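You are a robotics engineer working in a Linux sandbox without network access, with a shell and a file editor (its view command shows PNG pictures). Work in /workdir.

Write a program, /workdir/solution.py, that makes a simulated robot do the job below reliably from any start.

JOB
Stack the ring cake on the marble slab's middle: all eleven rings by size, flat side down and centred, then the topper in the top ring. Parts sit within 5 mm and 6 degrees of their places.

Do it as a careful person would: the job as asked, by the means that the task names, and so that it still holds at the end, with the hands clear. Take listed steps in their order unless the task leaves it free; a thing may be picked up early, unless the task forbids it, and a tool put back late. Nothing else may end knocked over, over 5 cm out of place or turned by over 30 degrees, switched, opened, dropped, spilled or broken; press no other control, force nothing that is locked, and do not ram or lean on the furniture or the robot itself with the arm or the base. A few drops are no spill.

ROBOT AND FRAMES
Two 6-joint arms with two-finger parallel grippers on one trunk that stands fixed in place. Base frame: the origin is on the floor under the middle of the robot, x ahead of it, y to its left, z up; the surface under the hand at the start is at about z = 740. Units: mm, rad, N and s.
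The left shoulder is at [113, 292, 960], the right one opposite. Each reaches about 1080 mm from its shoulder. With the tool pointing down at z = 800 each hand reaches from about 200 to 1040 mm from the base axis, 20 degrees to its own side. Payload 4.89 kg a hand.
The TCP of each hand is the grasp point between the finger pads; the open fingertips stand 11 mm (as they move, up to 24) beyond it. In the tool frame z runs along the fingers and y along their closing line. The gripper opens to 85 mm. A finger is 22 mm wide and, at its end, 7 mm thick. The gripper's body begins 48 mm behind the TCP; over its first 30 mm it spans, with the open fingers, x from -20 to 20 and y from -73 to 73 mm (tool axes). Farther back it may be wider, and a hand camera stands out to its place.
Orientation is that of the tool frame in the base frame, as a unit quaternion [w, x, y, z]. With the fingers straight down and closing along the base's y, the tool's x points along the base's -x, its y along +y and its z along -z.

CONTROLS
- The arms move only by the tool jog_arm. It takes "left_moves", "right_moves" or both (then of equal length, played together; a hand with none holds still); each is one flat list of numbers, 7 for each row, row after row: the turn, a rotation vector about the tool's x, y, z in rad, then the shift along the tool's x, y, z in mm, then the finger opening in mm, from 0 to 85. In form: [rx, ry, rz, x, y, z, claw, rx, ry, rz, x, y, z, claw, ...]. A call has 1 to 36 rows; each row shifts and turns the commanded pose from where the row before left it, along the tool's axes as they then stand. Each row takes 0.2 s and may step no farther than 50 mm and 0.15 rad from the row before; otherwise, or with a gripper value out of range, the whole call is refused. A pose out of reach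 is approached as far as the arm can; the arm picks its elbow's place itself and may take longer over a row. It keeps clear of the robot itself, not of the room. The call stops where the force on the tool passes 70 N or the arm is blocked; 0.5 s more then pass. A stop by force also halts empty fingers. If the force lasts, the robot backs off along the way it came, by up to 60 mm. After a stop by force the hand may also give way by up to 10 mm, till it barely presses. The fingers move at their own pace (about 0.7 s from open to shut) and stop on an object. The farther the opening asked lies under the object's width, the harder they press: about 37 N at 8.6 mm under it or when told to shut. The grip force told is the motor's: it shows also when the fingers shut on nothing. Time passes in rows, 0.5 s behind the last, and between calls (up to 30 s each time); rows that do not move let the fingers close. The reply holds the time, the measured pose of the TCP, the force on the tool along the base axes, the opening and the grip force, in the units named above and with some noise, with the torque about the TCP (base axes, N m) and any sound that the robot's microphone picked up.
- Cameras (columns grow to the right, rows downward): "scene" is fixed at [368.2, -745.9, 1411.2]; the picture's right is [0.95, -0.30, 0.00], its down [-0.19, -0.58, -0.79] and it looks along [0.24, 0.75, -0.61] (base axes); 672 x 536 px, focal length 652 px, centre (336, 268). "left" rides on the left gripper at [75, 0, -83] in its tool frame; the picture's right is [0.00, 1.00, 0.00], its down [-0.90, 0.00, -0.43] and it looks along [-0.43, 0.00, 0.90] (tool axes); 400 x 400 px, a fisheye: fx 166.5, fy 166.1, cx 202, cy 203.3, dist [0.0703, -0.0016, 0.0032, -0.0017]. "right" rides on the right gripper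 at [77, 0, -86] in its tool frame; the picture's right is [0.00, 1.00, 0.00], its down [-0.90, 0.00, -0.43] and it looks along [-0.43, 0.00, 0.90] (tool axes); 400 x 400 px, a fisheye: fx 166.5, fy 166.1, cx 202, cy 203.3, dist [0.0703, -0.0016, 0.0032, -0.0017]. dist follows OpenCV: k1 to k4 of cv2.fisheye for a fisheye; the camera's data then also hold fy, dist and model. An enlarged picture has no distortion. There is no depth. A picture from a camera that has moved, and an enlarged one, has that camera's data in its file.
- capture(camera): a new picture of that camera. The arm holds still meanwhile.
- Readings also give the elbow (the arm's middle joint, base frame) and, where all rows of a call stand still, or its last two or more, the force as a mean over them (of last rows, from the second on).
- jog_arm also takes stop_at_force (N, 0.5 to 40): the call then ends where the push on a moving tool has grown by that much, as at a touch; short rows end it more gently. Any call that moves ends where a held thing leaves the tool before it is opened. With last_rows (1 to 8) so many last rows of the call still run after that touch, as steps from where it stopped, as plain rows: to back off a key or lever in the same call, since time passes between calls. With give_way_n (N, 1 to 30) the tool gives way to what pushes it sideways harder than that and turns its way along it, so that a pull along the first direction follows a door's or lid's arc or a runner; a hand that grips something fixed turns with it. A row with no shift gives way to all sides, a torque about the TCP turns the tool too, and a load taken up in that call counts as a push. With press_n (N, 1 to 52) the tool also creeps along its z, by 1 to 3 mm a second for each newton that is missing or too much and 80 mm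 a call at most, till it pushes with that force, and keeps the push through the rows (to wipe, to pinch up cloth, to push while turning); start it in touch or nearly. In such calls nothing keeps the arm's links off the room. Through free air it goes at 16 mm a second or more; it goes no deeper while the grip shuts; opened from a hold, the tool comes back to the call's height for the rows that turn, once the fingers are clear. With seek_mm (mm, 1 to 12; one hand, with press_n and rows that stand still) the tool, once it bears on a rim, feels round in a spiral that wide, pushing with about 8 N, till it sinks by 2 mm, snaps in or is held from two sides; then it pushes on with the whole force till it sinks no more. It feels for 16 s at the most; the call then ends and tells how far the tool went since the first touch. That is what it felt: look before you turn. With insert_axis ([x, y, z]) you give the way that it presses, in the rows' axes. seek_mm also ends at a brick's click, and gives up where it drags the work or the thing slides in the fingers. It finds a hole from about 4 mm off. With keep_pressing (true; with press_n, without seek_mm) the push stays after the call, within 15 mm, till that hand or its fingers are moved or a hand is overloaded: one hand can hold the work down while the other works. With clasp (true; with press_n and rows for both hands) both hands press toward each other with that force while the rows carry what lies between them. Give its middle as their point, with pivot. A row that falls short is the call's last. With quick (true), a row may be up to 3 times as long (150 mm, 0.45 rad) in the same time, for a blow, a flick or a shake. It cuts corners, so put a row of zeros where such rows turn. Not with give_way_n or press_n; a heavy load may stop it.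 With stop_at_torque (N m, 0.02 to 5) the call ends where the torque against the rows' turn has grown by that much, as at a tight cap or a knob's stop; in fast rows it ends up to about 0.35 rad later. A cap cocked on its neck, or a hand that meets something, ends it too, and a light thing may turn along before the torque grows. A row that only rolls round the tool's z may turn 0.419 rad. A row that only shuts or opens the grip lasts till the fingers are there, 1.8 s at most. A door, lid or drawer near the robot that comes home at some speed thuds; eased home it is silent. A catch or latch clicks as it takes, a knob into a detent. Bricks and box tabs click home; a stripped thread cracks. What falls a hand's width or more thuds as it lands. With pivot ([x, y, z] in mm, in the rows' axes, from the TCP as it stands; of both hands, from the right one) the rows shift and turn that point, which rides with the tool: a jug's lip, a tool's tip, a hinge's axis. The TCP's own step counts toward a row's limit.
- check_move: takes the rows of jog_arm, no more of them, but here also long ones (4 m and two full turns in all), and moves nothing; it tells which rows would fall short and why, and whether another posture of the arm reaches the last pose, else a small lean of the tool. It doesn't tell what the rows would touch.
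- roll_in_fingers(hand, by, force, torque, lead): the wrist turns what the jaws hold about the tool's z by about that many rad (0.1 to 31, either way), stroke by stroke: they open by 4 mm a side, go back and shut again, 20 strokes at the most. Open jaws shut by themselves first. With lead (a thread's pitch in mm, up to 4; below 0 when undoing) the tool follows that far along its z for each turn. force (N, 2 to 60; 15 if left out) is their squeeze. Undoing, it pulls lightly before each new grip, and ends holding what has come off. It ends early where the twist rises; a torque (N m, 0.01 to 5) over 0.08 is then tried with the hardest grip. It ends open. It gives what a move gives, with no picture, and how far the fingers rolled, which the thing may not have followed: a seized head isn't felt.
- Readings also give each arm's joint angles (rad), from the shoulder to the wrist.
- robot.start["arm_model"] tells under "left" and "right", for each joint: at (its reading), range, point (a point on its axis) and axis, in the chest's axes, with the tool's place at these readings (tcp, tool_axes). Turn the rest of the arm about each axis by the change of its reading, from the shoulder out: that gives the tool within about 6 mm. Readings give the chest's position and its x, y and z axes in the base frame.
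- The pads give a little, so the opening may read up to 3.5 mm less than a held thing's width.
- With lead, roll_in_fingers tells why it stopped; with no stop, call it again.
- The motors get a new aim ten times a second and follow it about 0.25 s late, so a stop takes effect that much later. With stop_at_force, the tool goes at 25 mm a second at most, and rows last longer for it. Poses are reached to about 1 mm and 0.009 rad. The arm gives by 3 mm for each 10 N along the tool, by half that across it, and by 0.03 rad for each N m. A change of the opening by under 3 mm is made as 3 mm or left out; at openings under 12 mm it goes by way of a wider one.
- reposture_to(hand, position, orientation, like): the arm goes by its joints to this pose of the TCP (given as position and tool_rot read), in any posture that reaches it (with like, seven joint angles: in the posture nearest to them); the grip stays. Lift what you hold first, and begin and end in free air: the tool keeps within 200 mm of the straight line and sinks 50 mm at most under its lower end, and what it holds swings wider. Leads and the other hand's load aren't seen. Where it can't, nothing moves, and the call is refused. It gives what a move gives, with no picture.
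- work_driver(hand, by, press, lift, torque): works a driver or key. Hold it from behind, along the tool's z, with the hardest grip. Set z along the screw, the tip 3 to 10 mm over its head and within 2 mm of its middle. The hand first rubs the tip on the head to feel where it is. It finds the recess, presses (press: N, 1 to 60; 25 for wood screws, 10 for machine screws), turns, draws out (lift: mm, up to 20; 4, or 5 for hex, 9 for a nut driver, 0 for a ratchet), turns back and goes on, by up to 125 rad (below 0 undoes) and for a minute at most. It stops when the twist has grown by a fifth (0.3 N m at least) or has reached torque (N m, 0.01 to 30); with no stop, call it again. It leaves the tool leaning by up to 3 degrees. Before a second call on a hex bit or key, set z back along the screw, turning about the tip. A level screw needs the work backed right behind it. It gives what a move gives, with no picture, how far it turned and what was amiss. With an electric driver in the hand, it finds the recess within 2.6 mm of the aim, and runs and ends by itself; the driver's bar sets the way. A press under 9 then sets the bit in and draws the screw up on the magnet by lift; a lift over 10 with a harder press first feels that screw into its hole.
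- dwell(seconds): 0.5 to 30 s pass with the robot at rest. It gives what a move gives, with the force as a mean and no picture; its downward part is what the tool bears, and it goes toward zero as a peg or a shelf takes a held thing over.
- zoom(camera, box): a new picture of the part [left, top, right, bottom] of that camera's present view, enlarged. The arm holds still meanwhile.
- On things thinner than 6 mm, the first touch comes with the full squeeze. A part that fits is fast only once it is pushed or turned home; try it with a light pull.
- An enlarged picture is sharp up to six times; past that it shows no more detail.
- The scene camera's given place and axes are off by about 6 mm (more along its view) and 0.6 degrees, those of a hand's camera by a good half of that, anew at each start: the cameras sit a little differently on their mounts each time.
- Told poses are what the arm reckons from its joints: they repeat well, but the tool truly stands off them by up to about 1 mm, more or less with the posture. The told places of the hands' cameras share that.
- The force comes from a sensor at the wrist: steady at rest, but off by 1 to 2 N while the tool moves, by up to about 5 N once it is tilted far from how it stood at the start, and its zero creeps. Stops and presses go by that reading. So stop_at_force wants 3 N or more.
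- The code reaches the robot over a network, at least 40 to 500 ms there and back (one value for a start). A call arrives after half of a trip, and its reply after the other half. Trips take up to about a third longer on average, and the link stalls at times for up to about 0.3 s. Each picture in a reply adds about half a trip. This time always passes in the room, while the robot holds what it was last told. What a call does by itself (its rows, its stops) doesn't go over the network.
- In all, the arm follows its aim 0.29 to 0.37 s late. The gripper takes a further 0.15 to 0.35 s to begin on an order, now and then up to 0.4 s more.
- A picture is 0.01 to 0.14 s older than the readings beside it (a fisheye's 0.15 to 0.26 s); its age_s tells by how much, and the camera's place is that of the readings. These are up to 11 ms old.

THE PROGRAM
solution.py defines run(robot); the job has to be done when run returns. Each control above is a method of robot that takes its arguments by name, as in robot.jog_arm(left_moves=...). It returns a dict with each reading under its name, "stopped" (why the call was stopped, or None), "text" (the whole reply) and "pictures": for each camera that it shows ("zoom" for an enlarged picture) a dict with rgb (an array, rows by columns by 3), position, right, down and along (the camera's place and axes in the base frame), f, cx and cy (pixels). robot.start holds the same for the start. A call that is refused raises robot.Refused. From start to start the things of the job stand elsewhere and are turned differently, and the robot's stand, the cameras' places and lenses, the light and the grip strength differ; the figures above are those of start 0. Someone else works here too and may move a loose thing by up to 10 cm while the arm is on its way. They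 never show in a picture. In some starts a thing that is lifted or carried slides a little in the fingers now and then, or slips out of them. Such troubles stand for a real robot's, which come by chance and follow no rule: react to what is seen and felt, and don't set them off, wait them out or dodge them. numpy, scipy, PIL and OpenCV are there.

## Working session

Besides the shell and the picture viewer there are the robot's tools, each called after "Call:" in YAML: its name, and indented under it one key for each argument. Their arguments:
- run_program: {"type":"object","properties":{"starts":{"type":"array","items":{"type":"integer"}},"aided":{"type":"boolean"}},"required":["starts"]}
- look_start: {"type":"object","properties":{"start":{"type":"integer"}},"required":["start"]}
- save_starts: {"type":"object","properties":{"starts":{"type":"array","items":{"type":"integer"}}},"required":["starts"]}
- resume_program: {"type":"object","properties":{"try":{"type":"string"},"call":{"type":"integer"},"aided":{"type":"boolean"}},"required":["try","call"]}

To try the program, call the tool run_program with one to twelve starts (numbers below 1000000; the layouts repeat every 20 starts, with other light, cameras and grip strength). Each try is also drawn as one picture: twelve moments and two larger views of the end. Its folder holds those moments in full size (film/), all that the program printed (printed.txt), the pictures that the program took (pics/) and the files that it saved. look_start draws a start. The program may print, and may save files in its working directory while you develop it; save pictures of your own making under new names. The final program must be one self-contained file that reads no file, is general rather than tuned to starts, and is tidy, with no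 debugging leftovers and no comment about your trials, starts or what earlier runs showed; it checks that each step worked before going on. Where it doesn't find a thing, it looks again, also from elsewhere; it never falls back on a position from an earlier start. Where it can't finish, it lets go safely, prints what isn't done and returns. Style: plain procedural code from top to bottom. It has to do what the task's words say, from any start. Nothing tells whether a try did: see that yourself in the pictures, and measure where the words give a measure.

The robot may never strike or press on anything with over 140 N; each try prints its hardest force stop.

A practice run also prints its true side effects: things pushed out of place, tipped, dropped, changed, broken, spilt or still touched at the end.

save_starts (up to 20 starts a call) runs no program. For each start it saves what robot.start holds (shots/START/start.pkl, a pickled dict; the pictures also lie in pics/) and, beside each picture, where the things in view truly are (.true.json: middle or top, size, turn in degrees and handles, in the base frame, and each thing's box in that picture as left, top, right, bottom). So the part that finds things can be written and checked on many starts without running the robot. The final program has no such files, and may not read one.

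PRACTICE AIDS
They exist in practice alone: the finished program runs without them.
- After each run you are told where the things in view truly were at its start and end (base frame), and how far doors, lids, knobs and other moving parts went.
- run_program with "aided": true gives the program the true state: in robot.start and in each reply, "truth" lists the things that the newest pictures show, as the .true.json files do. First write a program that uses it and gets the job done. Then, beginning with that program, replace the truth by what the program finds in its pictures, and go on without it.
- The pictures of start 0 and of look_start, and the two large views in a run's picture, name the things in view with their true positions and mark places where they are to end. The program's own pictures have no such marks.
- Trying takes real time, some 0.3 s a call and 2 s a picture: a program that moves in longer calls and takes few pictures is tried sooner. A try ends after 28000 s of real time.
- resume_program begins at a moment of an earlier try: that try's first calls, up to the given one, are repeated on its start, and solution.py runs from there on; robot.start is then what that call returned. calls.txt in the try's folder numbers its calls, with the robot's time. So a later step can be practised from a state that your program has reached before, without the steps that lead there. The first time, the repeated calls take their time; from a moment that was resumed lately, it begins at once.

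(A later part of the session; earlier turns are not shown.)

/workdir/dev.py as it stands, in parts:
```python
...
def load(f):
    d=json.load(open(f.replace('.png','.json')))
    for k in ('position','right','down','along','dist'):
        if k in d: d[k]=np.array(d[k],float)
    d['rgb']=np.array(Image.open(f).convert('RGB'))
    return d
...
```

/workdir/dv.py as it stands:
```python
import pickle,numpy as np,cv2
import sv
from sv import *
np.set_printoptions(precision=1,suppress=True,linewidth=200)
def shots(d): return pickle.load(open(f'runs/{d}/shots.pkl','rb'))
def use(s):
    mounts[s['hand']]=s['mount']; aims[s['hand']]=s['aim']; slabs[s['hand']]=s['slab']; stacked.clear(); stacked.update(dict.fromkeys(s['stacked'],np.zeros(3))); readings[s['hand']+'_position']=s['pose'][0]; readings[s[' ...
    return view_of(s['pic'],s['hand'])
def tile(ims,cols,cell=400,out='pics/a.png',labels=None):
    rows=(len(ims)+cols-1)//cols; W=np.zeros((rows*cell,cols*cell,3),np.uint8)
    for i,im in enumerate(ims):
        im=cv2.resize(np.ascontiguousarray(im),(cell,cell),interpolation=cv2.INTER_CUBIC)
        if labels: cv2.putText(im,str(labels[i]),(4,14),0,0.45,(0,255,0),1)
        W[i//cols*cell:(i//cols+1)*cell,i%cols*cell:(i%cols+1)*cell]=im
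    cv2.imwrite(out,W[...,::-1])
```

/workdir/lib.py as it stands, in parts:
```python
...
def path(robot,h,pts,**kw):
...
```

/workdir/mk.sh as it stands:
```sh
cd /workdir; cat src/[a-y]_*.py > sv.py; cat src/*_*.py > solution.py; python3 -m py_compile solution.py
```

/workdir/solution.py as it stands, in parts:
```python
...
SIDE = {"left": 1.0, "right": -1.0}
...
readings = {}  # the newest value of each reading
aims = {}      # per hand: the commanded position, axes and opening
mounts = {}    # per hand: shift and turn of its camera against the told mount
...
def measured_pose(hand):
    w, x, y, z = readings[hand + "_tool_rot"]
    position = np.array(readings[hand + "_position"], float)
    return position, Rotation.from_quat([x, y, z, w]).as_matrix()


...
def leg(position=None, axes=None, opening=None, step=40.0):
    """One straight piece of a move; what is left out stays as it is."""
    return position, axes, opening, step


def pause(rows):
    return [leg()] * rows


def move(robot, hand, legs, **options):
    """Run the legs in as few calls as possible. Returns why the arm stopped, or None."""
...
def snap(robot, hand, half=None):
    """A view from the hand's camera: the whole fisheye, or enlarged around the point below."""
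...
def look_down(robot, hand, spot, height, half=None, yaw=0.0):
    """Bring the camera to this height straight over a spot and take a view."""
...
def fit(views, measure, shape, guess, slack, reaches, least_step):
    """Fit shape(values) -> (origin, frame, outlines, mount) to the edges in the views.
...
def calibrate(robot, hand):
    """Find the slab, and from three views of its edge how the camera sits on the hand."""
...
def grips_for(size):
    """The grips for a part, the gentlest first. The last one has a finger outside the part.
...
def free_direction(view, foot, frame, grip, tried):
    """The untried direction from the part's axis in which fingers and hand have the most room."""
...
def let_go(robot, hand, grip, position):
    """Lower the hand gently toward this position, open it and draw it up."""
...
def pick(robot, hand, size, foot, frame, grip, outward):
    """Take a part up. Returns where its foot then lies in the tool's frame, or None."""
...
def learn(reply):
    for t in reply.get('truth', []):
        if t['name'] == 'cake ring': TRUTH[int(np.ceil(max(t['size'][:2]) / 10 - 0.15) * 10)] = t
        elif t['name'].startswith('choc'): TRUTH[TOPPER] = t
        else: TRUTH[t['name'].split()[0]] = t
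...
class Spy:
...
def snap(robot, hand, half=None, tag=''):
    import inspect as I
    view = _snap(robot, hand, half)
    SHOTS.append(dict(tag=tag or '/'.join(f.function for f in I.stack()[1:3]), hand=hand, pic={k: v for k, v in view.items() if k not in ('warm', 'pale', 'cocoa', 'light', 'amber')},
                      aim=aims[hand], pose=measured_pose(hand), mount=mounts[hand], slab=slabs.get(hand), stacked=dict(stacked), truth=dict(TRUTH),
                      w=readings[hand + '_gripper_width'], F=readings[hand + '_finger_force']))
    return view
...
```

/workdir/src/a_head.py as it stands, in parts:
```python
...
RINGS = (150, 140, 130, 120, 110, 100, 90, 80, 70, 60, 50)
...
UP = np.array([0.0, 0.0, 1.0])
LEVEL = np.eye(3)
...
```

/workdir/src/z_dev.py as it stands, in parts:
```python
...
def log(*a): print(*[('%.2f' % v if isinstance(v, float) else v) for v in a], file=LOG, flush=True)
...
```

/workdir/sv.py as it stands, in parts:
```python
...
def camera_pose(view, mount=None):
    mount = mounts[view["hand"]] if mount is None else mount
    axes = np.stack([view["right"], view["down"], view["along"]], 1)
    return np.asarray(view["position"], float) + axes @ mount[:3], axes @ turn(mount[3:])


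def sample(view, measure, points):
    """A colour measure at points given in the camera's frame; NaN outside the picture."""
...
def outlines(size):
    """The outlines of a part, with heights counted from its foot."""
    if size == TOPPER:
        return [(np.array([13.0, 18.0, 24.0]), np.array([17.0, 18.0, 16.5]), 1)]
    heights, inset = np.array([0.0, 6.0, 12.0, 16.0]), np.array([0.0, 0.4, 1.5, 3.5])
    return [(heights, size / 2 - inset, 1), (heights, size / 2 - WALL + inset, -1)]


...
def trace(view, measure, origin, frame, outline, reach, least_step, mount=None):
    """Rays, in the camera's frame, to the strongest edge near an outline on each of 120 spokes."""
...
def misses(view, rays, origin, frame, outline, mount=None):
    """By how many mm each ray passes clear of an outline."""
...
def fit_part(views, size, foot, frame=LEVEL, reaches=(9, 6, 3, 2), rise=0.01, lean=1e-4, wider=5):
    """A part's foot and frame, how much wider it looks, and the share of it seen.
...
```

```bash
cd /workdir && python3 - <<'E'
import pickle,numpy as np,json,glob
s=pickle.load(open('shots/0/start.pkl','rb'))
m=s['arm_model']
for k,v in m['left'].items():
    if isinstance(v,list) and isinstance(v[0],dict):
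        for j in v: print(j)
    else: print(k,v)
for f in sorted(glob.glob('shots/*/pics/000_scene.true.json'),key=lambda f:int(f.split('/')[1])):
    T=json.load(open(f)); T=T if isinstance(T,list) else T.get('things',T)
    o=f.split('/')[1]
    for t in T:
        if t['name']=='cake ring' and t['size'][0]>135:
            c=np.array(t['centre'][:2]); far=np.array([113,-292 if c[1]>0 else 292]); o+='  %s %.0f'%(c.astype(int),np.linalg.norm(c-far))
        if 'leaflet' in t['name']: o+='  leaflet %s'%t['centre']
    print(o)
E
```

```text
at [-0.39026, 0.1871, 0.0, 1.72037, 1.90799, 1.57132, -0.3906]
range [[-2.96706, 2.96706], [-1.65806, 1.95477], [0.0, 0.0], [0.03491, 2.86234], [-1.15192, 4.76475], [-2.96706, 2.96706], [-3.05433, 3.05433]]
point [[60.0, 420.0, 0.0], [112.5, 292.4, 0.0], [112.5, 292.4, 0.0], [135.8, 443.6, 417.6], [477.9, 584.3, 288.1], [526.2, 466.9, 288.1], [618.8, 505.0, 188.1]]
axis [[0.0, 0.0, -1.0], [-0.3803, 0.9248, 0.0], [0.0, 0.0, 0.0], [-0.3803, 0.9248, 0.0], [0.3803, -0.9248, 0.0], [0.9248, 0.3803, 0.0005], [-0.0003, -0.0006, 1.0]]
slides [False, False, False, False, False, False, False]
tcp [618.8, 505.0, 46.1]
tool_axes [[-1.0, 0.0005, -0.0003], [0.0005, 1.0, 0.0006], [0.0003, 0.0006, -1.0]]
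0  [680 432] 920  [ 698 -271] 812  leaflet [917.0, 95.0, 873.0]
1  [746 375] 920  [ 748 -321] 883
2  [742 319] 877  [ 748 -371] 918
3  [736 392] 925  [ 750 -330] 890  leaflet [967.0, -6.0, 873.0]
4  [700 439] 938  [ 698 -271] 812
5  [746 325] 884  [ 743 -375] 917
6  [845 339] 966  [ 848 -371] 990
7  [695 290] 823  [ 698 -421] 922  leaflet [918.0, -148.0, 873.0]
8  [739 286] 852  [ 747 -428] 959
9  [746 325] 884  [ 730 -383] 915  leaflet [974.0, 37.0, 873.0]
10  [837 442] 1031  [ 848 -271] 926
11  [796 275] 888  [ 797 -414] 983
12  [787 389] 958  [ 786 -328] 915
13  [695 326] 849  [ 698 -371] 884  leaflet [914.0, -26.0, 873.0]
14  [698 272] 813  [ 698 -421] 922  leaflet [935.0, -91.0, 873.0]
15  [849 376] 994  [ 848 -321] 957
16  [696 384] 893  [ 692 -332] 851  leaflet [918.0, 8.0, 873.0]
17  [846 318] 954  [ 848 -371] 990
18  [759 323] 892  [ 748 -371] 918
19  [796 425] 990  [ 765 -280] 867
```

```bash
cd /workdir && cat > t13.py <<'E'
from dv import *
import glob
out=[]
for run in ('033_start2','033_start3','033_start4','033_start5'):
  for s in shots(run):
    if 'inspect' not in s['tag']: continue
    v=use(s); eye,ax=camera_pose(v)
    c=[k for k in (150,140,130) if k in s['truth'] and k not in s['stacked'] and np.linalg.norm(np.subtract(s['truth'][k]['centre'][:2],eye[:2]))<10]
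    if not c: continue
    d=c[0]; t=s['truth'][d]
    foot,_,w,sh=fit_part([v],d,np.array([*t['centre'][:2],744.]))
    if sh<0.85: continue
    a=np.radians(np.arange(0,720)/2+t['yaw']); r=np.arange(-22,6,0.25)+d/2
    P=foot+8*UP+r[:,None,None]*np.stack([np.cos(a),np.sin(a),0*a],1)[None]
    v['r'],v['g'],v['b']=cv2.split(np.asarray(v['rgb'],np.float32))
    im=np.dstack([sample(v,k,(P-eye)@ax) for k in 'rgb'])
    W=sample(v,'warm',(P-eye)@ax); g=np.gradient(W,axis=0)
    def edge(lo,hi,sg):
        m=(r>d/2+lo)&(r<d/2+hi); q=np.maximum(sg*g[m],0)**3; return (q*r[m,None]).sum(0)/q.sum(0)
    o='%s %d'%(run[4:],d)
    for nm,sig in (('in',edge(-20,-12,1)),('out',edge(-4,5,-1)),('blue',im[(r>d/2-3)&(r<d/2+0.5),:,2].mean(0))):
        F=np.fft.rfft(sig-sig.mean())/360; k=np.argsort(-np.abs(F[8:80]))[:3]+8
        o+=' | %s '%nm+' '.join('%d:%.2f@%.0f'%(j,abs(F[j]),np.degrees(np.angle(F[j]))) for j in k)
    print(o); out.append(np.nan_to_num(im)[::-1].astype(np.uint8))
cv2.imwrite('pics/a.png',cv2.resize(np.vstack(out[:8]),None,fx=2,fy=1.3)[...,::-1])
E
python3 t13.py
```

```text
start2 150 | in 8:0.11@173 9:0.04@124 11:0.02@151 | out 23:0.38@75 22:0.22@28 8:0.13@170 | blue 23:6.24@-104 22:3.48@-143 45:2.21@116
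start2 140 | in 8:0.12@5 9:0.04@-140 39:0.02@27 | out 22:0.91@94 23:0.21@-108 8:0.14@-10 | blue 22:12.87@-89 23:3.83@136 21:3.38@-3
start2 140 | in 8:0.10@7 9:0.04@-140 12:0.03@-178 | out 22:0.92@94 23:0.20@-109 8:0.14@-3 | blue 22:13.43@-89 23:4.13@143 21:3.33@-22
start3 150 | in 8:0.11@169 23:0.03@-136 22:0.03@-116 | out 23:0.21@95 46:0.12@4 8:0.12@-172 | blue 23:3.26@-86 46:2.77@178 45:1.62@138
start3 140 | in 8:0.13@4 11:0.04@178 9:0.04@-149 | out 22:0.80@105 8:0.16@-0 23:0.14@-100 | blue 22:12.20@-77 23:3.52@160 44:3.39@-146
start3 140 | in 8:0.13@-7 18:0.04@-154 46:0.03@165 | out 22:0.80@95 8:0.15@-2 23:0.14@-111 | blue 22:12.73@-89 21:3.39@1 23:3.37@153
start3 140 | in 8:0.11@-5 17:0.04@128 13:0.03@121 | out 22:0.81@88 23:0.16@-121 8:0.14@-8 | blue 22:13.93@-93 23:4.41@137 21:3.65@-1
start3 130 | in 8:0.16@144 9:0.05@155 19:0.05@10 | out 20:0.37@93 8:0.15@165 40:0.15@0 | blue 20:8.95@-88 40:4.88@-176 19:2.40@71
start3 130 | in 8:0.15@148 9:0.04@180 15:0.03@135 | out 20:0.38@94 40:0.15@10 8:0.14@162 | blue 20:11.02@-85 40:5.34@-168 21:2.73@-158
start3 130 | in 8:0.16@142 9:0.05@158 13:0.04@82 | out 20:0.37@93 8:0.15@156 19:0.14@-117 | blue 20:9.71@-89 40:4.75@-178 19:2.63@60
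start4 150 | in 8:0.12@161 11:0.04@56 25:0.03@104 | out 23:0.28@92 22:0.25@-29 8:0.13@-179 | blue 23:5.35@-83 22:4.72@143 46:2.65@-174
start4 150 | in 8:0.11@152 11:0.04@78 10:0.03@120 | out 23:0.27@83 22:0.22@-37 46:0.12@-18 | blue 23:5.66@-94 22:4.57@136 46:3.29@168
start4 150 | in 8:0.12@156 10:0.04@124 11:0.03@72 | out 23:0.28@82 22:0.24@-36 8:0.13@-179 | blue 23:4.88@-94 22:4.22@138 46:2.51@160
start4 140 | in 8:0.10@-3 22:0.03@-153 11:0.02@166 | out 22:1.10@89 23:0.26@-133 21:0.18@-43 | blue 22:17.11@-94 44:3.34@-180 23:2.43@84
start4 140 | in 8:0.12@-6 10:0.03@-40 13:0.03@108 | out 22:1.10@84 23:0.27@-140 8:0.17@-7 | blue 22:17.65@-96 44:3.49@173 20:2.60@112
start4 140 | in 8:0.11@-1 10:0.03@21 16:0.03@48 | out 22:1.10@81 23:0.25@-143 8:0.16@-4 | blue 22:15.92@-99 44:3.04@161 20:2.49@112
start4 130 | in 8:0.16@146 9:0.03@128 11:0.03@39 | out 20:0.41@93 19:0.26@-125 8:0.16@164 | blue 20:10.76@-86 19:6.45@46 40:4.48@-174
start5 150 | in 8:0.13@-165 10:0.06@-76 28:0.04@-36 | out 23:0.49@94 22:0.14@31 8:0.12@-174 | blue 23:4.35@-90 8:1.49@167 46:1.43@-176
start5 150 | in 8:0.11@176 22:0.04@138 26:0.03@-170 | out 23:0.47@87 22:0.14@17 8:0.14@-171 | blue 23:5.29@-95 18:1.96@-78 24:1.82@-135
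start5 150 | in 8:0.13@-164 11:0.04@160 9:0.04@80 | out 23:0.46@91 22:0.16@26 8:0.13@-174 | blue 23:4.61@-92 18:1.94@-59 8:1.52@155
start5 140 | in 8:0.14@5 12:0.09@-171 11:0.08@170 | out 22:1.03@94 21:0.26@-62 23:0.18@-123 | blue 22:16.87@-86 21:3.63@44 44:2.65@-174
start5 140 | in 8:0.17@-9 16:0.04@-31 24:0.04@69 | out 22:1.04@91 21:0.24@-68 23:0.21@-129 | blue 22:17.42@-91 21:4.44@44 19:2.81@-117
start5 140 | in 8:0.16@-3 36:0.06@-13 10:0.05@-75 | out 22:1.06@92 21:0.22@-64 8:0.19@-1 | blue 22:17.99@-87 21:3.61@38 44:2.84@-168
start5 130 | in 8:0.14@136 10:0.05@-53 9:0.05@-168 | out 20:0.56@95 19:0.18@-136 8:0.15@157 | blue 20:10.44@-79 19:4.73@35 40:3.87@-149
start5 130 | in 8:0.13@138 10:0.07@-60 9:0.06@-179 | out 20:0.56@98 19:0.18@-128 8:0.14@172 | blue 20:8.56@-75 19:3.70@45 40:2.80@-148
```

View /workdir/pics/a.png

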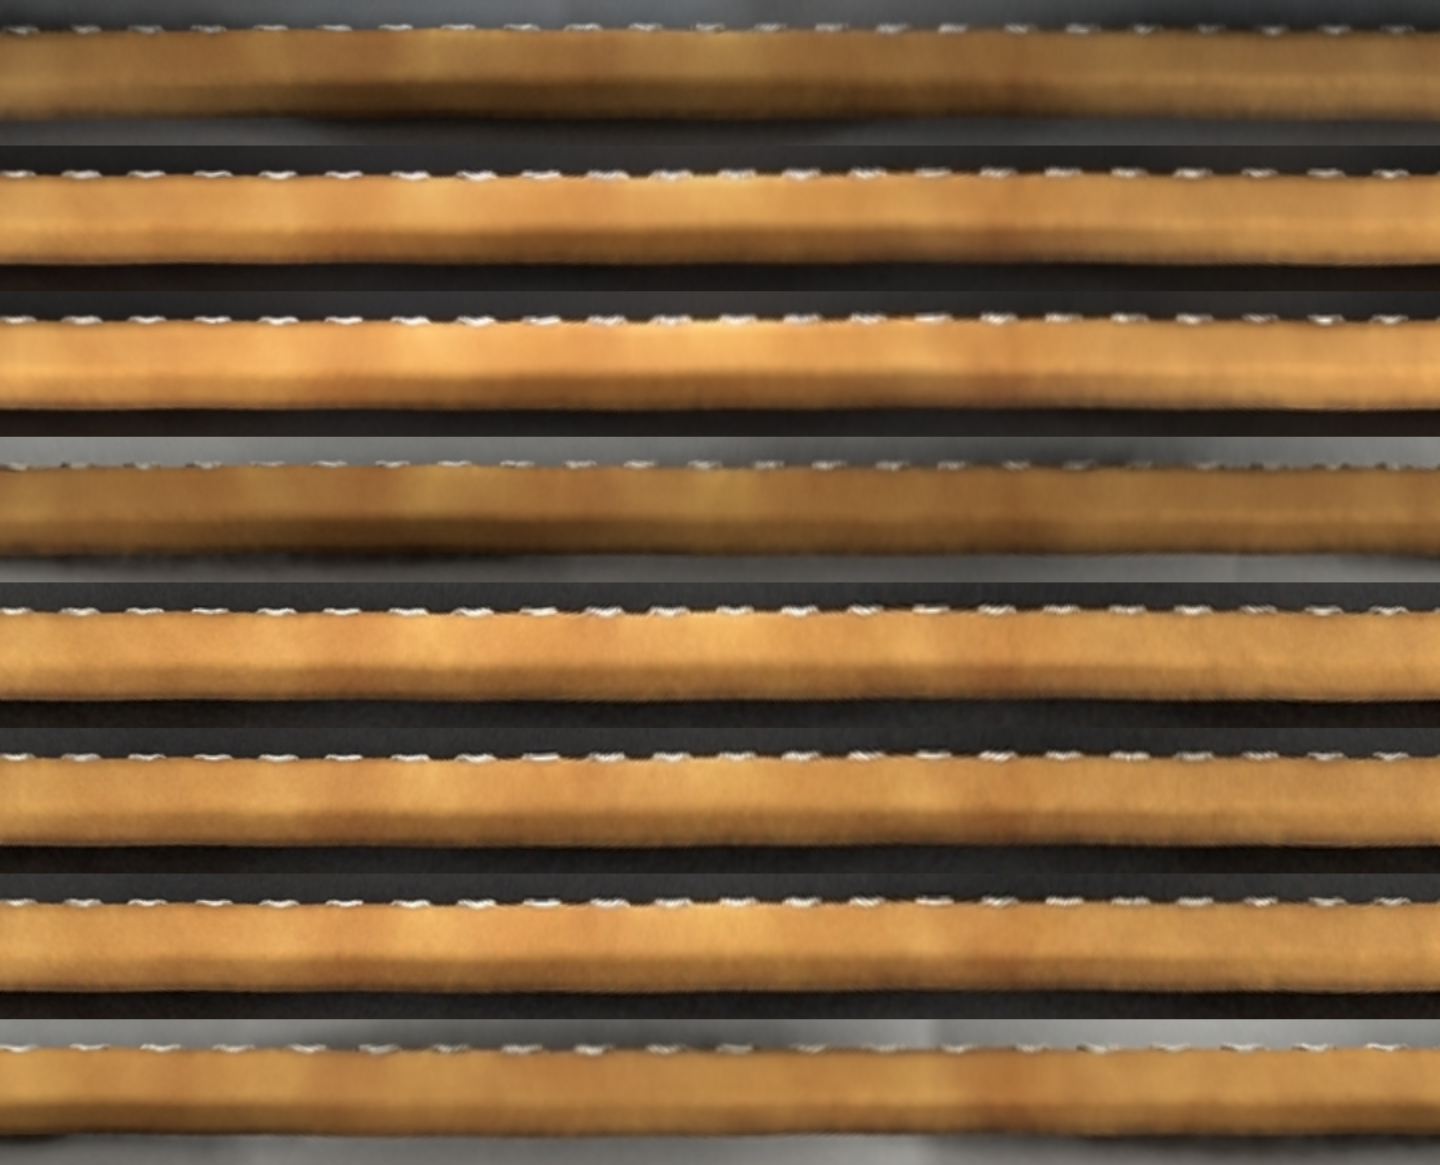

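```bash
cd /workdir && python3 - <<'E'
import re,glob,collections,numpy as np
for f in sorted(glob.glob('runs/033_*/log.txt')):
    d=None;o=''
    for l in open(f):
        if l.startswith('=='): d=int(l.split()[1])
        if d is None or d<130: continue
        if 'last pinch' in l: o+='\n%s %d ph %s'%(f[9:15],d,l.split('ph ')[1].split()[0])
        if 'lifted' in l: o+=' '+' '.join(l.split()[-2:])
        if l.startswith('  held'): o+=' tilt '+l.split('tilt ')[1].split()[0]
        if l.startswith('  over'): o+=' | over '+re.search(r'w[\d.]+ F[\d.]+',l).group(0)+' tilt '+l.split('tilt ')[1].split()[0]
    print(o,end='')
print()
for f in sorted(glob.glob('runs/02[5-9]_*/log.txt')):
    G=collections.defaultdict(list)
    for l in open(f):
        p=l.split()
        if len(p)<8 or not p[1].endswith('>12') or int(p[0])<130: continue
        try: S=np.array([[float(v) for v in q.split('/')] for q in p[-4:]])
        except: continue
        G[int(p[3])].append('%.1f>%.1f'%(S[0,0],S[-1,0]))
    if G: print(f[5:15],{k:G[k] for k in sorted(G)})
E
cat > t14.py <<'E'
from dv import *
import glob,os
res={}
for run in sorted(os.listdir('runs')):
  if not os.path.exists(f'runs/{run}/shots.pkl') or run<'020': continue
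  try: S=shots(run)
  except Exception: continue
  for s in S:
    if not isinstance(s,dict) or 'tag' not in s or s['pic'].get('dist') is not None or abs(s['pic']['position'][2]-960)>5: continue
    s['slab']=s.get('slab'); v=use(s); eye,ax=camera_pose(v)
    c=[k for k in RINGS[:8] if k in s['truth'] and k not in s['stacked'] and np.linalg.norm(np.subtract(s['truth'][k]['centre'][:2],eye[:2]))<10]
    if not c: continue
    d=c[0]; t=s['truth'][d]
    foot,_,w,sh=fit_part([v],d,np.array([*t['centre'][:2],744.]))
    if sh<0.85: continue
    line=outlines(d)[1]; rays=trace(v,'warm',foot,LEVEL,line,3,0.03); m=misses(v,rays,foot,LEVEL,line)
    P=eye+(rays@ax.T)*((foot[2]-eye[2])/(rays@ax.T)[:,2:]); a=np.arctan2(*(P-foot)[:,1::-1].T)-np.radians(t['yaw'])
    A=np.concatenate([np.cos(np.outer(a,range(9))),np.sin(np.outer(a,range(1,9)))],1)
    x=np.linalg.lstsq(A,m,rcond=None)[0]; H=x[1:9]+1j*x[9:]
    res.setdefault(d,[]).append((run,H,np.std(m-A@x)))
for d,v in sorted(res.items()):
    H=np.array([h for _,h,_ in v]); M=H.mean(0)
    print(d,len(v),'amp',np.abs(M).round(2).tolist(),'sd',H.std(0).round(2).tolist(),'ph8 %.1f'%(np.degrees(np.angle(M[7]))/8),'dev',np.percentile(np.degrees(np.angle(H[:,7]/M[7]))/8,[0,10,50,90,100]),'res %.2f'%np.mean([r for *_,r in v]))
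E
python3 t14.py
```

```text
start2 150 ph -8 w13.3 F7.2 tilt 4 | over w13.3 F5.7 tilt 4
start2 140 ph 5 w13.6 F6.6 tilt 1
start2 140 ph -10 w12.1 F0.2 tilt 1
start3 150 ph -3 w14.4 F7.9 tilt 2 | over w14.0 F5.0 tilt 9
start3 140 ph -4 w14.0 F6.6 tilt 1
start3 140 ph 8 w14.0 F4.3 tilt 16
start3 140 ph -4 w14.0 F6.2 tilt 1 | over w14.0 F5.6 tilt 2
start3 130 ph 2 w14.0 F5.9 tilt 1
start3 130 ph -10 w13.2 F5.3 tilt 2
start3 130 ph -0 w14.0 F7.3 tilt 1 | over w14.0 F6.2 tilt 1
start4 150 ph 10 w13.6 F4.9 tilt 8
start4 150 ph -10 w13.6 F4.8 tilt 15
start4 150 ph -5 w13.1 F5.6 tilt 4 | over w13.1 F5.6 tilt 3
start4 140 ph -8 w13.6 F5.6 tilt 3
start4 140 ph 6 w13.6 F5.4 tilt 3
start4 140 ph -4 w13.6 F7.5 tilt 2 | over w13.1 F6.4 tilt 2
start4 130 ph 0 w14.0 F7.2 tilt 0 | over w13.6 F5.9 tilt 1
start5 150 ph 2 w14.0 F5.6 tilt 1
start5 150 ph -6 w13.5 F4.6 tilt 4
start5 150 ph -9 w12.7 F5.7 tilt 5 | over w12.7 F5.2 tilt 12
start5 140 ph -3 w14.0 F6.8 tilt 1
start5 140 ph 8 w13.3 F5.4 tilt 4
start5 140 ph 10 w13.3 F4.5 tilt 4 | over w12.7 F3.0 tilt 12
start5 130 ph -8 w13.5 F4.7 tilt 1
start5 130 ph 6 w13.5 F7.1 tilt 2 | over w13.3 F5.9 tilt 2
029_start2 {1: ['1.9>1.6'], 4: ['1.6>1.6', '1.3>0.7'], 5: ['1.9>1.6', '1.3>1.3', '1.6>1.6'], 6: ['1.3>0.7'], 8: ['1.3>-0.5'], 9: ['1.3>-0.5', '1.3>0.7', '1.6>0.1', '1.6>0.7', '1.3>1.3'], 10: ['1.3>1.3', '1.9>1.3', '1.3>1.3'], 11: ['1.6>0.1']}
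029_start4 {0: ['2.7>1.6'], 1: ['2.5>1.6', '2.5>1.6'], 2: ['2.5>1.6', '3.2>1.6', '2.7>1.6'], 4: ['2.7>1.6'], 5: ['2.0>1.1', '2.0>1.6'], 6: ['2.7>1.1'], 7: ['1.6>1.1', '2.0>1.1'], 9: ['2.0>1.1', '2.0>0.9'], 10: ['1.6>0.9', '2.5>0.9'], 11: ['2.5>1.1', '1.6>1.1']}
80 6 amp [0.02, 0.16, 0.1, 0.02, 0.02, 0.02, 0.01, 0.08] sd [0.08, 0.11, 0.04, 0.06, 0.06, 0.03, 0.05, 0.03] ph8 -16.7 dev [-4.  -3.3  0.3  3.7  4.1] res 0.06
90 4 amp [0.04, 0.1, 0.1, 0.05, 0.05, 0.01, 0.03, 0.12] sd [0.02, 0.05, 0.04, 0.04, 0.03, 0.02, 0.03, 0.01] ph8 6.3 dev [-1.  -0.7  0.1  0.6  0.8] res 0.07
100 6 amp [0.18, 0.31, 0.14, 0.13, 0.01, 0.06, 0.07, 0.12] sd [0.09, 0.18, 0.07, 0.08, 0.06, 0.04, 0.05, 0.03] ph8 -16.0 dev [-2.1 -1.6  0.   1.1  1.1] res 0.09
110 6 amp [0.05, 0.23, 0.09, 0.04, 0.04, 0.03, 0.03, 0.13] sd [0.04, 0.09, 0.06, 0.05, 0.03, 0.02, 0.02, 0.01] ph8 4.7 dev [-1.  -0.5 -0.1  0.6  0.7] res 0.08
120 5 amp [0.07, 0.29, 0.02, 0.05, 0.02, 0.01, 0.02, 0.09] sd [0.02, 0.05, 0.06, 0.04, 0.03, 0.03, 0.02, 0.01] ph8 -20.7 dev [-1.5 -0.9  0.3  0.5  0.6] res 0.09
130 7 amp [0.11, 0.33, 0.13, 0.1, 0.03, 0.02, 0.03, 0.16] sd [0.05, 0.11, 0.08, 0.04, 0.03, 0.04, 0.02, 0.02] ph8 4.3 dev [-0.6 -0.6 -0.1  0.6  0.8] res 0.10
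140 12 amp [0.11, 0.42, 0.13, 0.07, 0.06, 0.01, 0.01, 0.12] sd [0.07, 0.11, 0.08, 0.06, 0.03, 0.03, 0.02, 0.03] ph8 -22.5 dev [-1.8 -1.5  0.1  1.1  1.1] res 0.12
150 10 amp [0.03, 0.2, 0.08, 0.1, 0.02, 0.01, 0.02, 0.11] sd [0.11, 0.15, 0.1, 0.07, 0.06, 0.03, 0.06, 0.04] ph8 0.6 dev [-3.6 -3.5  0.3  2.9  3.7] res 0.09
```

```bash
cd /workdir && cat > probe12.py <<'E'
def strain(view, size, guess):
    def shape(v):
        lines = [(h, r + s * v[5], s) for h, r, s in outlines(size)]
        return np.array([v[0], v[1], 744]), np.array([[v[2] + v[3], v[4], 0], [v[4], v[2] - v[3], 0], [0, 0, 1]]), lines, None
    v, sh = fit([view], 'warm', shape, [*guess[:2], 1, 0, 0, 0], [30, 30, .2, .2, .2, 2], (9, 6, 3, 2), 0.03)
    return 200 * v[3:5]
rng = np.random.default_rng()
def trial(robot, hand, d, ph, cmd, view, s0):
    t = TRUTH[d]; foot = np.array([*t['centre'][:2], 744.])
    if t['tilt'] > 1: return None
    grip = dict(grips_for(d)[-1], tight=cmd)
    u = free_direction(view, foot, LEVEL, grip, TRIED[d][-2:]); TRIED[d].append(u)
    a = np.degrees(np.arctan2(u[1], u[0])); a = np.round((a - t['yaw']) / 22.5) * 22.5 + t['yaw'] + ph * rng.choice([-1, 1])
    u = np.array([np.cos(np.radians(a)), np.sin(np.radians(a)), 0])
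    global log
    L = log; log = lambda *a: None
    held = pick(robot, hand, d, foot, LEVEL, grip, u)
    log = L
    o = '%d ph %.1f cmd %.1f:' % (d, ph, cmd)
    def rd():
        snap(robot, hand, tag='held'); t = TRUTH[d]
        return ' w%.1f/%.0f t%d' % (readings[hand + '_gripper_width'], readings[hand + '_finger_force'], t['tilt'])
    if held is not None:
        o += rd(); q = aims[hand][0]
        st = move(robot, hand, [leg(q + (-25, 0, 0), step=25), leg(q + (25, 0, 0), step=25), leg(q + (0, 25, 0), step=25), leg(q + (0, -25, 0), step=25), leg(q, step=25), leg(q + 75 * UP, step=25), leg(q, step=25)] + pause(20))
        o += ' |' + rd() + (' STOP' if st else '')
        L = log; log = lambda *a: None
        let_go(robot, hand, grip, q - 33.5 * UP)
        log = L
    else: o += ' NOPICK'; move(robot, hand, [leg(opening=grip['clear'])])
    v = look_down(robot, hand, TRUTH[d]['centre'], 960, 80, rng.uniform(-0.4, 0.4)); t = TRUTH[d]; s = strain(v, d, t['centre'])
    log(o, 'moved %.0f' % np.linalg.norm(t['centre'][:2] - foot[:2]), 'dent %.1f' % np.linalg.norm(s - s0))
    return v, s
TRIED = {d: [] for d in RINGS}
def run(robot):
    learn(robot.start); robot = Spy(robot); readings.update(robot.start)
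    for hand in SIDE:
        aims[hand] = (*measured_pose(hand), 85.0); mounts[hand] = np.zeros(6)
    for hand, ds in (('right', (140,)), ('left', (150, 130))):
        calibrate(robot, hand); look_down(robot, hand, (680, SIDE[hand] * 290), 1080)
        for d in ds:
            v = look_down(robot, hand, TRUTH[d]['centre'], 960, 80); s = strain(v, d, TRUTH[d]['centre'])
            for ph, cmd in ((0, 12), (2, 12), (3.5, 12), (0, 12.6), (2, 12), (3.5, 12), (0, 12)):
                r = trial(robot, hand, d, ph, cmd, v, s)
                if r is None: break
                v, s = r
    pickle.dump([x for x in SHOTS if x['pic'].get('dist') is None], open('shots.pkl', 'wb'))
E
sh mk.sh; cat probe12.py >> solution.py
```

```text
(no output)
```

Call:
run_program:
  starts: [2,5,3,26]
  aided: true

```text
start 2: the program ran to its end; ended at 627 s after 272 calls; force stops 0; side effects: none; picture: runs/034_start2/film.png
truly, at the start (base frame, mm): marble cake slab middle [599.0, -29.0, 749.0], turned -95.0 degrees; cake ring middle [742.0, 319.0, 752.0], turned 90.0 degrees; cake ring middle [748.0, -371.0, 752.0], turned 130.0 degrees; cake ring middle [619.0, 188.0, 752.0], turned 170.0 degrees; cake ring middle [618.0, -231.0, 752.0], turned -150.0 degrees; cake ring middle [764.0, -221.0, 752.0], turned -110.0 degrees; cake ring middle [767.0, 169.0, 752.0], turned -70.0 degrees; cake ring middle [613.0, -405.0, 752.0], turned -30.0 degrees; cake ring middle [597.0, 366.0, 752.0], turned -110.0 degrees; cake ring middle [742.0, 319.0, 752.0], turned 50.0 degrees; cake ring middle [748.0, -371.0, 752.0], turned 90.0 degrees; cake ring middle [619.0, 188.0, 752.0], turned 130.0 degrees; chocolate topper middle [563.0, -321.0, 765.0], turned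 90.0 degrees; grey baking sheet middle [684.0, 258.0, 744.0], turned -90.0 degrees; black baking sheet middle [688.0, -305.0, 744.0], turned -90.0 degrees
truly, at the end (base frame, mm): marble cake slab middle [599.0, -29.0, 749.0], turned -95.0 degrees; cake ring middle [750.0, 315.0, 752.0], turned 86.0 degrees; cake ring middle [757.0, -368.0, 752.0], turned 141.0 degrees; cake ring middle [621.0, 187.0, 752.0], turned 171.0 degrees; cake ring middle [618.0, -231.0, 752.0], turned -150.0 degrees; cake ring middle [764.0, -221.0, 752.0], turned -110.0 degrees; cake ring middle [767.0, 169.0, 752.0], turned -70.0 degrees; cake ring middle [613.0, -405.0, 752.0], turned -30.0 degrees; cake ring middle [597.0, 366.0, 752.0], turned -110.0 degrees; cake ring middle [754.0, 314.0, 752.0], turned 50.0 degrees; cake ring middle [750.0, -370.0, 752.0], turned 91.0 degrees; cake ring middle [619.0, 188.0, 752.0], turned 130.0 degrees; chocolate topper middle [563.0, -321.0, 765.0], turned 90.0 degrees; grey baking sheet middle [684.0, 258.0, 744.0], turned -90.0 degrees; ring cake leaflet middle [969.0, -27.0, 873.0], turned -89.0 degrees; black baking sheet middle [688.0, -305.0, 744.0], turned -90.0 degrees

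start 5: the program ran to its end; ended at 498 s after 208 calls; force stops 0; side effects: none; picture: runs/034_start5/film.png
truly, at the start (base frame, mm): marble cake slab middle [592.0, -10.0, 749.0], turned -90.0 degrees; cake ring middle [746.0, 325.0, 752.0], turned 90.0 degrees; cake ring middle [743.0, -375.0, 752.0], turned 128.0 degrees; cake ring middle [622.0, 195.0, 752.0], turned 170.0 degrees; cake ring middle [619.0, -230.0, 752.0], turned -152.0 degrees; cake ring middle [765.0, -226.0, 752.0], turned -112.0 degrees; cake ring middle [770.0, 175.0, 752.0], turned -70.0 degrees; cake ring middle [607.0, -404.0, 752.0], turned -32.0 degrees; cake ring middle [600.0, 355.0, 752.0], turned 10.0 degrees; cake ring middle [746.0, 325.0, 752.0], turned 50.0 degrees; cake ring middle [743.0, -375.0, 752.0], turned 88.0 degrees; cake ring middle [622.0, 195.0, 752.0], turned 130.0 degrees; chocolate topper middle [560.0, -318.0, 765.0], turned 88.0 degrees; grey baking sheet middle [688.0, 265.0, 744.0], turned -90.0 degrees; black baking sheet middle [686.0, -307.0, 744.0], turned -92.0 degrees
truly, at the end (base frame, mm): marble cake slab middle [592.0, -10.0, 749.0], turned -90.0 degrees; cake ring middle [770.0, 289.0, 752.0], turned 80.0 degrees; cake ring middle [770.0, -339.0, 755.0], turned 135.0 degrees; cake ring middle [657.0, 205.0, 761.0], turned 169.0 degrees; cake ring middle [619.0, -230.0, 752.0], turned -152.0 degrees; cake ring middle [763.0, -218.0, 752.0], turned -114.0 degrees; cake ring middle [770.0, 167.0, 752.0], turned -70.0 degrees; cake ring middle [608.0, -404.0, 752.0], turned -32.0 degrees; cake ring middle [601.0, 355.0, 752.0], turned 10.0 degrees; cake ring middle [761.0, 307.0, 752.0], turned 51.0 degrees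; cake ring middle [759.0, -356.0, 752.0], turned 90.0 degrees; cake ring middle [623.0, 195.0, 752.0], turned 130.0 degrees; chocolate topper middle [561.0, -318.0, 765.0], turned 88.0 degrees; grey baking sheet middle [689.0, 265.0, 744.0], turned -90.0 degrees; ring cake leaflet middle [979.0, 5.0, 873.0], turned -88.0 degrees; black baking sheet middle [686.0, -307.0, 744.0], turned -92.0 degrees

start 3: the program ran to its end; ended at 684 s after 280 calls; force stops 0; side effects: none; picture: runs/034_start3/film.png
truly, at the start (base frame, mm): marble cake slab middle [622.0, 24.0, 749.0], turned -86.0 degrees; cake ring middle [736.0, 392.0, 752.0], turned 93.0 degrees; cake ring middle [750.0, -330.0, 752.0], turned 129.0 degrees; cake ring middle [619.0, 255.0, 752.0], turned 173.0 degrees; cake ring middle [624.0, -187.0, 752.0], turned -151.0 degrees; cake ring middle [770.0, -181.0, 752.0], turned -111.0 degrees; cake ring middle [768.0, 243.0, 752.0], turned -67.0 degrees; cake ring middle [614.0, -361.0, 752.0], turned -31.0 degrees; cake ring middle [588.0, 414.0, 752.0], turned 13.0 degrees; cake ring middle [736.0, 392.0, 752.0], turned 53.0 degrees; cake ring middle [750.0, -330.0, 752.0], turned 89.0 degrees; cake ring middle [619.0, 255.0, 752.0], turned 133.0 degrees; chocolate topper middle [566.0, -275.0, 765.0], turned 89.0 degrees; black baking sheet middle [692.0, -263.0, 744.0], turned -91.0 degrees; grey baking sheet middle [681.0, 329.0, 744.0], turned -87.0 degrees; ring cake leaflet middle [967.0, -6.0, 873.0], turned -89.0 degrees
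truly, at the end (base frame, mm): marble cake slab middle [622.0, 24.0, 749.0], turned -86.0 degrees; cake ring middle [751.0, 389.0, 751.0], turned 88.0 degrees; cake ring middle [744.0, -327.0, 752.0], turned 134.0 degrees; cake ring middle [616.0, 256.0, 752.0], turned 175.0 degrees; cake ring middle [624.0, -187.0, 752.0], turned -151.0 degrees; cake ring middle [770.0, -181.0, 752.0], turned -111.0 degrees; cake ring middle [768.0, 243.0, 752.0], turned -67.0 degrees; cake ring middle [614.0, -361.0, 752.0], turned -31.0 degrees; cake ring middle [588.0, 414.0, 752.0], turned 13.0 degrees; cake ring middle [744.0, 392.0, 752.0], turned 60.0 degrees; cake ring middle [750.0, -330.0, 752.0], turned 89.0 degrees; cake ring middle [619.0, 255.0, 752.0], turned 133.0 degrees; chocolate topper middle [566.0, -275.0, 765.0], turned 89.0 degrees; grey baking sheet middle [681.0, 329.0, 744.0], turned -87.0 degrees; black baking sheet middle [692.0, -263.0, 744.0], turned -91.0 degrees; ring cake leaflet middle [967.0, -6.0, 873.0], turned -89.0 degrees

start 26: the program ran to its end; ended at 601 s after 280 calls; force stops 0; side effects: none; picture: runs/034_start26/film.png
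truly, at the start (base frame, mm): marble cake slab middle [751.0, -24.0, 749.0], turned -80.0 degrees; cake ring middle [845.0, 339.0, 752.0], turned 88.0 degrees; cake ring middle [848.0, -371.0, 752.0], turned 130.0 degrees; cake ring middle [718.0, 213.0, 752.0], turned 168.0 degrees; cake ring middle [718.0, -231.0, 752.0], turned -150.0 degrees; cake ring middle [864.0, -221.0, 752.0], turned -110.0 degrees; cake ring middle [883.0, 178.0, 752.0], turned -24.0 degrees; cake ring middle [713.0, -405.0, 752.0], turned -30.0 degrees; cake ring middle [677.0, 380.0, 752.0], turned -59.0 degrees; cake ring middle [845.0, 339.0, 752.0], turned 48.0 degrees; cake ring middle [848.0, -371.0, 752.0], turned 90.0 degrees; cake ring middle [718.0, 213.0, 752.0], turned 128.0 degrees; chocolate topper middle [663.0, -321.0, 765.0], turned 90.0 degrees; grey baking sheet middle [786.0, 281.0, 744.0], turned -92.0 degrees; black baking sheet middle [788.0, -305.0, 744.0], turned -90.0 degrees
truly, at the end (base frame, mm): marble cake slab middle [751.0, -24.0, 749.0], turned -80.0 degrees; cake ring middle [841.0, 345.0, 752.0], turned 89.0 degrees; cake ring middle [856.0, -368.0, 752.0], turned 133.0 degrees; cake ring middle [721.0, 215.0, 752.0], turned 166.0 degrees; cake ring middle [718.0, -231.0, 752.0], turned -150.0 degrees; cake ring middle [864.0, -221.0, 752.0], turned -110.0 degrees; cake ring middle [883.0, 178.0, 752.0], turned -24.0 degrees; cake ring middle [713.0, -405.0, 752.0], turned -30.0 degrees; cake ring middle [677.0, 380.0, 752.0], turned -59.0 degrees; cake ring middle [840.0, 345.0, 752.0], turned 46.0 degrees; cake ring middle [854.0, -366.0, 752.0], turned 91.0 degrees; cake ring middle [718.0, 213.0, 752.0], turned 128.0 degrees; chocolate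 topper middle [663.0, -321.0, 765.0], turned 90.0 degrees; grey baking sheet middle [786.0, 281.0, 744.0], turned -92.0 degrees; ring cake leaflet middle [1066.0, -32.0, 873.0], turned -89.0 degrees; black baking sheet middle [788.0, -305.0, 744.0], turned -90.0 degrees
```

```bash
cd /workdir; for r in 2 5 3 26; do echo start $r; grep " ph " runs/034_start$r/log.txt | sed 's/ cmd 12.0//; s/moved/mv/; s/dent/d/'; done
```

```text
start 2
140 ph 0.0: w13.9/7 t0 | w13.9/8 t0 mv 1 d 0.1
140 ph 2.0: w13.6/10 t1 | w13.6/10 t1 mv 1 d 0.0
140 ph 3.5: w13.6/9 t1 | w13.6/9 t1 mv 1 d 0.0
140 ph 0.0 cmd 12.6: w13.9/8 t1 | w13.9/8 t0 mv 1 d 0.1
140 ph 2.0: w13.6/10 t0 | w13.6/9 t1 mv 1 d 0.0
140 ph 3.5: NOPICK mv 6 d 0.1
140 ph 0.0: w13.6/10 t0 | w11.2/0 t0 STOP mv 2 d 0.0
150 ph 0.0: w13.9/8 t1 | w13.9/8 t1 mv 1 d 0.7
150 ph 2.0: w13.9/8 t0 | w13.6/8 t1 mv 1 d 0.0
150 ph 3.5: w13.6/6 t1 | w13.6/7 t2 mv 1 d 0.1
150 ph 0.0 cmd 12.6: w13.9/6 t0 | w13.9/6 t1 mv 0 d 0.0
150 ph 2.0: w13.9/9 t0 | w13.6/9 t2 mv 1 d 0.1
150 ph 3.5: w13.6/8 t1 | w13.6/9 t1 mv 1 d 0.1
150 ph 0.0: NOPICK mv 4 d 0.1
130 ph 0.0: w13.9/9 t0 | w13.6/9 t0 mv 1 d 0.1
130 ph 2.0: w13.6/10 t0 | w13.6/9 t0 mv 1 d 0.1
130 ph 3.5: w13.9/8 t0 | w13.6/8 t0 mv 0 d 0.0
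130 ph 0.0 cmd 12.6: w13.9/8 t0 | w13.9/7 t1 mv 1 d 0.1
130 ph 2.0: w13.9/8 t0 | w13.9/9 t0 mv 0 d 0.1
130 ph 3.5: w13.9/9 t1 | w13.6/8 t1 mv 1 d 0.1
130 ph 0.0: w13.6/10 t0 | w13.6/8 t0 mv 1 d 0.1
start 5
140 ph 0.0: w13.5/8 t1 | w13.5/7 t1 mv 0 d 0.3
140 ph 2.0: w13.5/6 t5 | w13.5/6 t5 mv 6 d 0.3
140 ph 3.5: w13.5/6 t5 | w14.0/6 t6 mv 8 d 0.3
140 ph 0.0 cmd 12.6: w13.5/6 t2 | w14.0/5 t2 mv 7 d 0.2
140 ph 2.0: w13.5/6 t5 | w14.0/6 t8 mv 8 d 0.1
140 ph 3.5: w13.5/7 t4 | w13.5/7 t4 mv 9 d 0.0
140 ph 0.0: w13.3/8 t1 | w13.5/7 t1 mv 9 d 1.8
150 ph 0.0: w13.5/7 t1 | w13.5/7 t1 mv 0 d 0.8
150 ph 2.0: w13.3/8 t2 | w13.3/7 t1 mv 8 d 1.3
150 ph 3.5: w13.5/7 t5 | w13.3/6 t9 mv 13 d 0.3
150 ph 0.0 cmd 12.6: w14.0/7 t5 | w14.0/6 t6 mv 9 d 0.1
150 ph 2.0: w14.0/6 t5 | w13.5/6 t6 mv 9 d 0.1
150 ph 3.5: w13.3/7 t1 | w13.3/7 t3 mv 7 d 0.4
150 ph 0.0: w13.5/8 t2 | w13.5/7 t2 mv 8 d 0.8
130 ph 0.0: w13.5/7 t1 | w10.4/0 t9 STOP mv 35 d 3.8
start 3
140 ph 0.0: w14.0/7 t1 | w14.0/5 t2 mv 1 d 0.1
140 ph 2.0: w14.0/6 t1 | w14.0/6 t1 mv 1 d 0.2
140 ph 3.5: w14.0/6 t2 | w13.6/6 t3 mv 0 d 0.1
140 ph 0.0 cmd 12.6: w14.4/6 t1 | w14.0/5 t1 mv 1 d 0.1
140 ph 2.0: w14.0/5 t2 | w14.0/5 t2 mv 1 d 0.3
140 ph 3.5: w14.0/7 t1 | w14.0/5 t1 mv 1 d 0.3
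140 ph 0.0: w14.0/6 t1 | w14.0/6 t1 mv 1 d 0.2
150 ph 0.0: w14.4/7 t1 | w14.4/6 t12 mv 1 d 0.1
150 ph 2.0: w14.4/7 t1 | w14.0/6 t1 mv 0 d 0.1
150 ph 3.5: w14.0/6 t3 | w11.2/0 t0 STOP mv 4 d 0.1
150 ph 0.0 cmd 12.6: w14.4/6 t10 | w14.4/5 t13 STOP mv 15 d 0.1
150 ph 2.0: w14.4/8 t1 | w14.0/6 t2 mv 1 d 0.1
150 ph 3.5: w14.0/5 t2 | w13.2/5 t12 mv 1 d 0.0
150 ph 0.0: w14.0/7 t1 | w14.0/5 t5 mv 5 d 0.1
130 ph 0.0: w14.4/7 t1 | w14.0/5 t1 mv 0 d 0.8
130 ph 2.0: w14.0/5 t0 | w14.0/5 t1 mv 0 d 0.1
130 ph 3.5: w14.0/5 t1 | w14.0/5 t1 mv 2 d 0.1
130 ph 0.0 cmd 12.6: w14.4/6 t1 | w14.0/4 t1 mv 1 d 0.1
130 ph 2.0: w14.0/5 t1 | w14.0/5 t1 mv 1 d 0.0
130 ph 3.5: w14.0/7 t1 | w14.0/4 t2 mv 0 d 0.1
130 ph 0.0: w14.0/5 t1 | w14.0/6 t1 mv 0 d 0.1
start 26
140 ph 0.0: w13.5/10 t0 | w13.5/9 t1 mv 0 d 0.9
140 ph 2.0: w13.5/9 t0 | w11.5/0 t0 STOP mv 9 d 0.1
140 ph 3.5: w13.5/8 t0 | w13.5/8 t1 mv 2 d 0.0
140 ph 0.0 cmd 12.6: w14.0/6 t1 | w14.0/6 t4 mv 1 d 0.1
140 ph 2.0: w13.5/10 t1 | w13.5/5 t3 mv 1 d 2.1
140 ph 3.5: w13.5/7 t1 | w13.5/7 t1 mv 1 d 0.2
140 ph 0.0: w13.5/8 t0 | w13.5/8 t0 mv 1 d 0.2
150 ph 0.0: w14.0/9 t0 | w13.5/8 t1 mv 1 d 1.2
150 ph 2.0: w13.5/9 t0 | w13.5/8 t4 mv 1 d 0.3
150 ph 3.5: w13.5/7 t1 | w13.5/8 t1 mv 1 d 0.1
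150 ph 0.0 cmd 12.6: w14.0/9 t1 | w14.0/5 t2 mv 1 d 0.1
150 ph 2.0: w13.5/9 t0 | w13.5/9 t0 mv 1 d 0.3
150 ph 3.5: w13.5/8 t1 | w13.5/8 t1 mv 1 d 0.1
150 ph 0.0: w13.5/10 t1 | w13.5/9 t1 mv 1 d 0.2
130 ph 0.0: w14.0/8 t0 | w13.5/8 t3 mv 1 d 1.8
130 ph 2.0: w13.5/10 t0 | w13.5/5 t1 mv 1 d 1.9
130 ph 3.5: w13.5/7 t1 | w13.2/6 t2 mv 1 d 0.1
130 ph 0.0 cmd 12.6: w13.5/7 t0 | w14.0/5 t0 mv 0 d 0.0
130 ph 2.0: w13.5/6 t0 | w13.5/6 t1 mv 0 d 0.1
130 ph 3.5: w13.5/8 t1 | w13.5/7 t1 mv 1 d 0.1
130 ph 0.0: w13.5/6 t0 | w13.5/7 t1 mv 0 d 0.1
```

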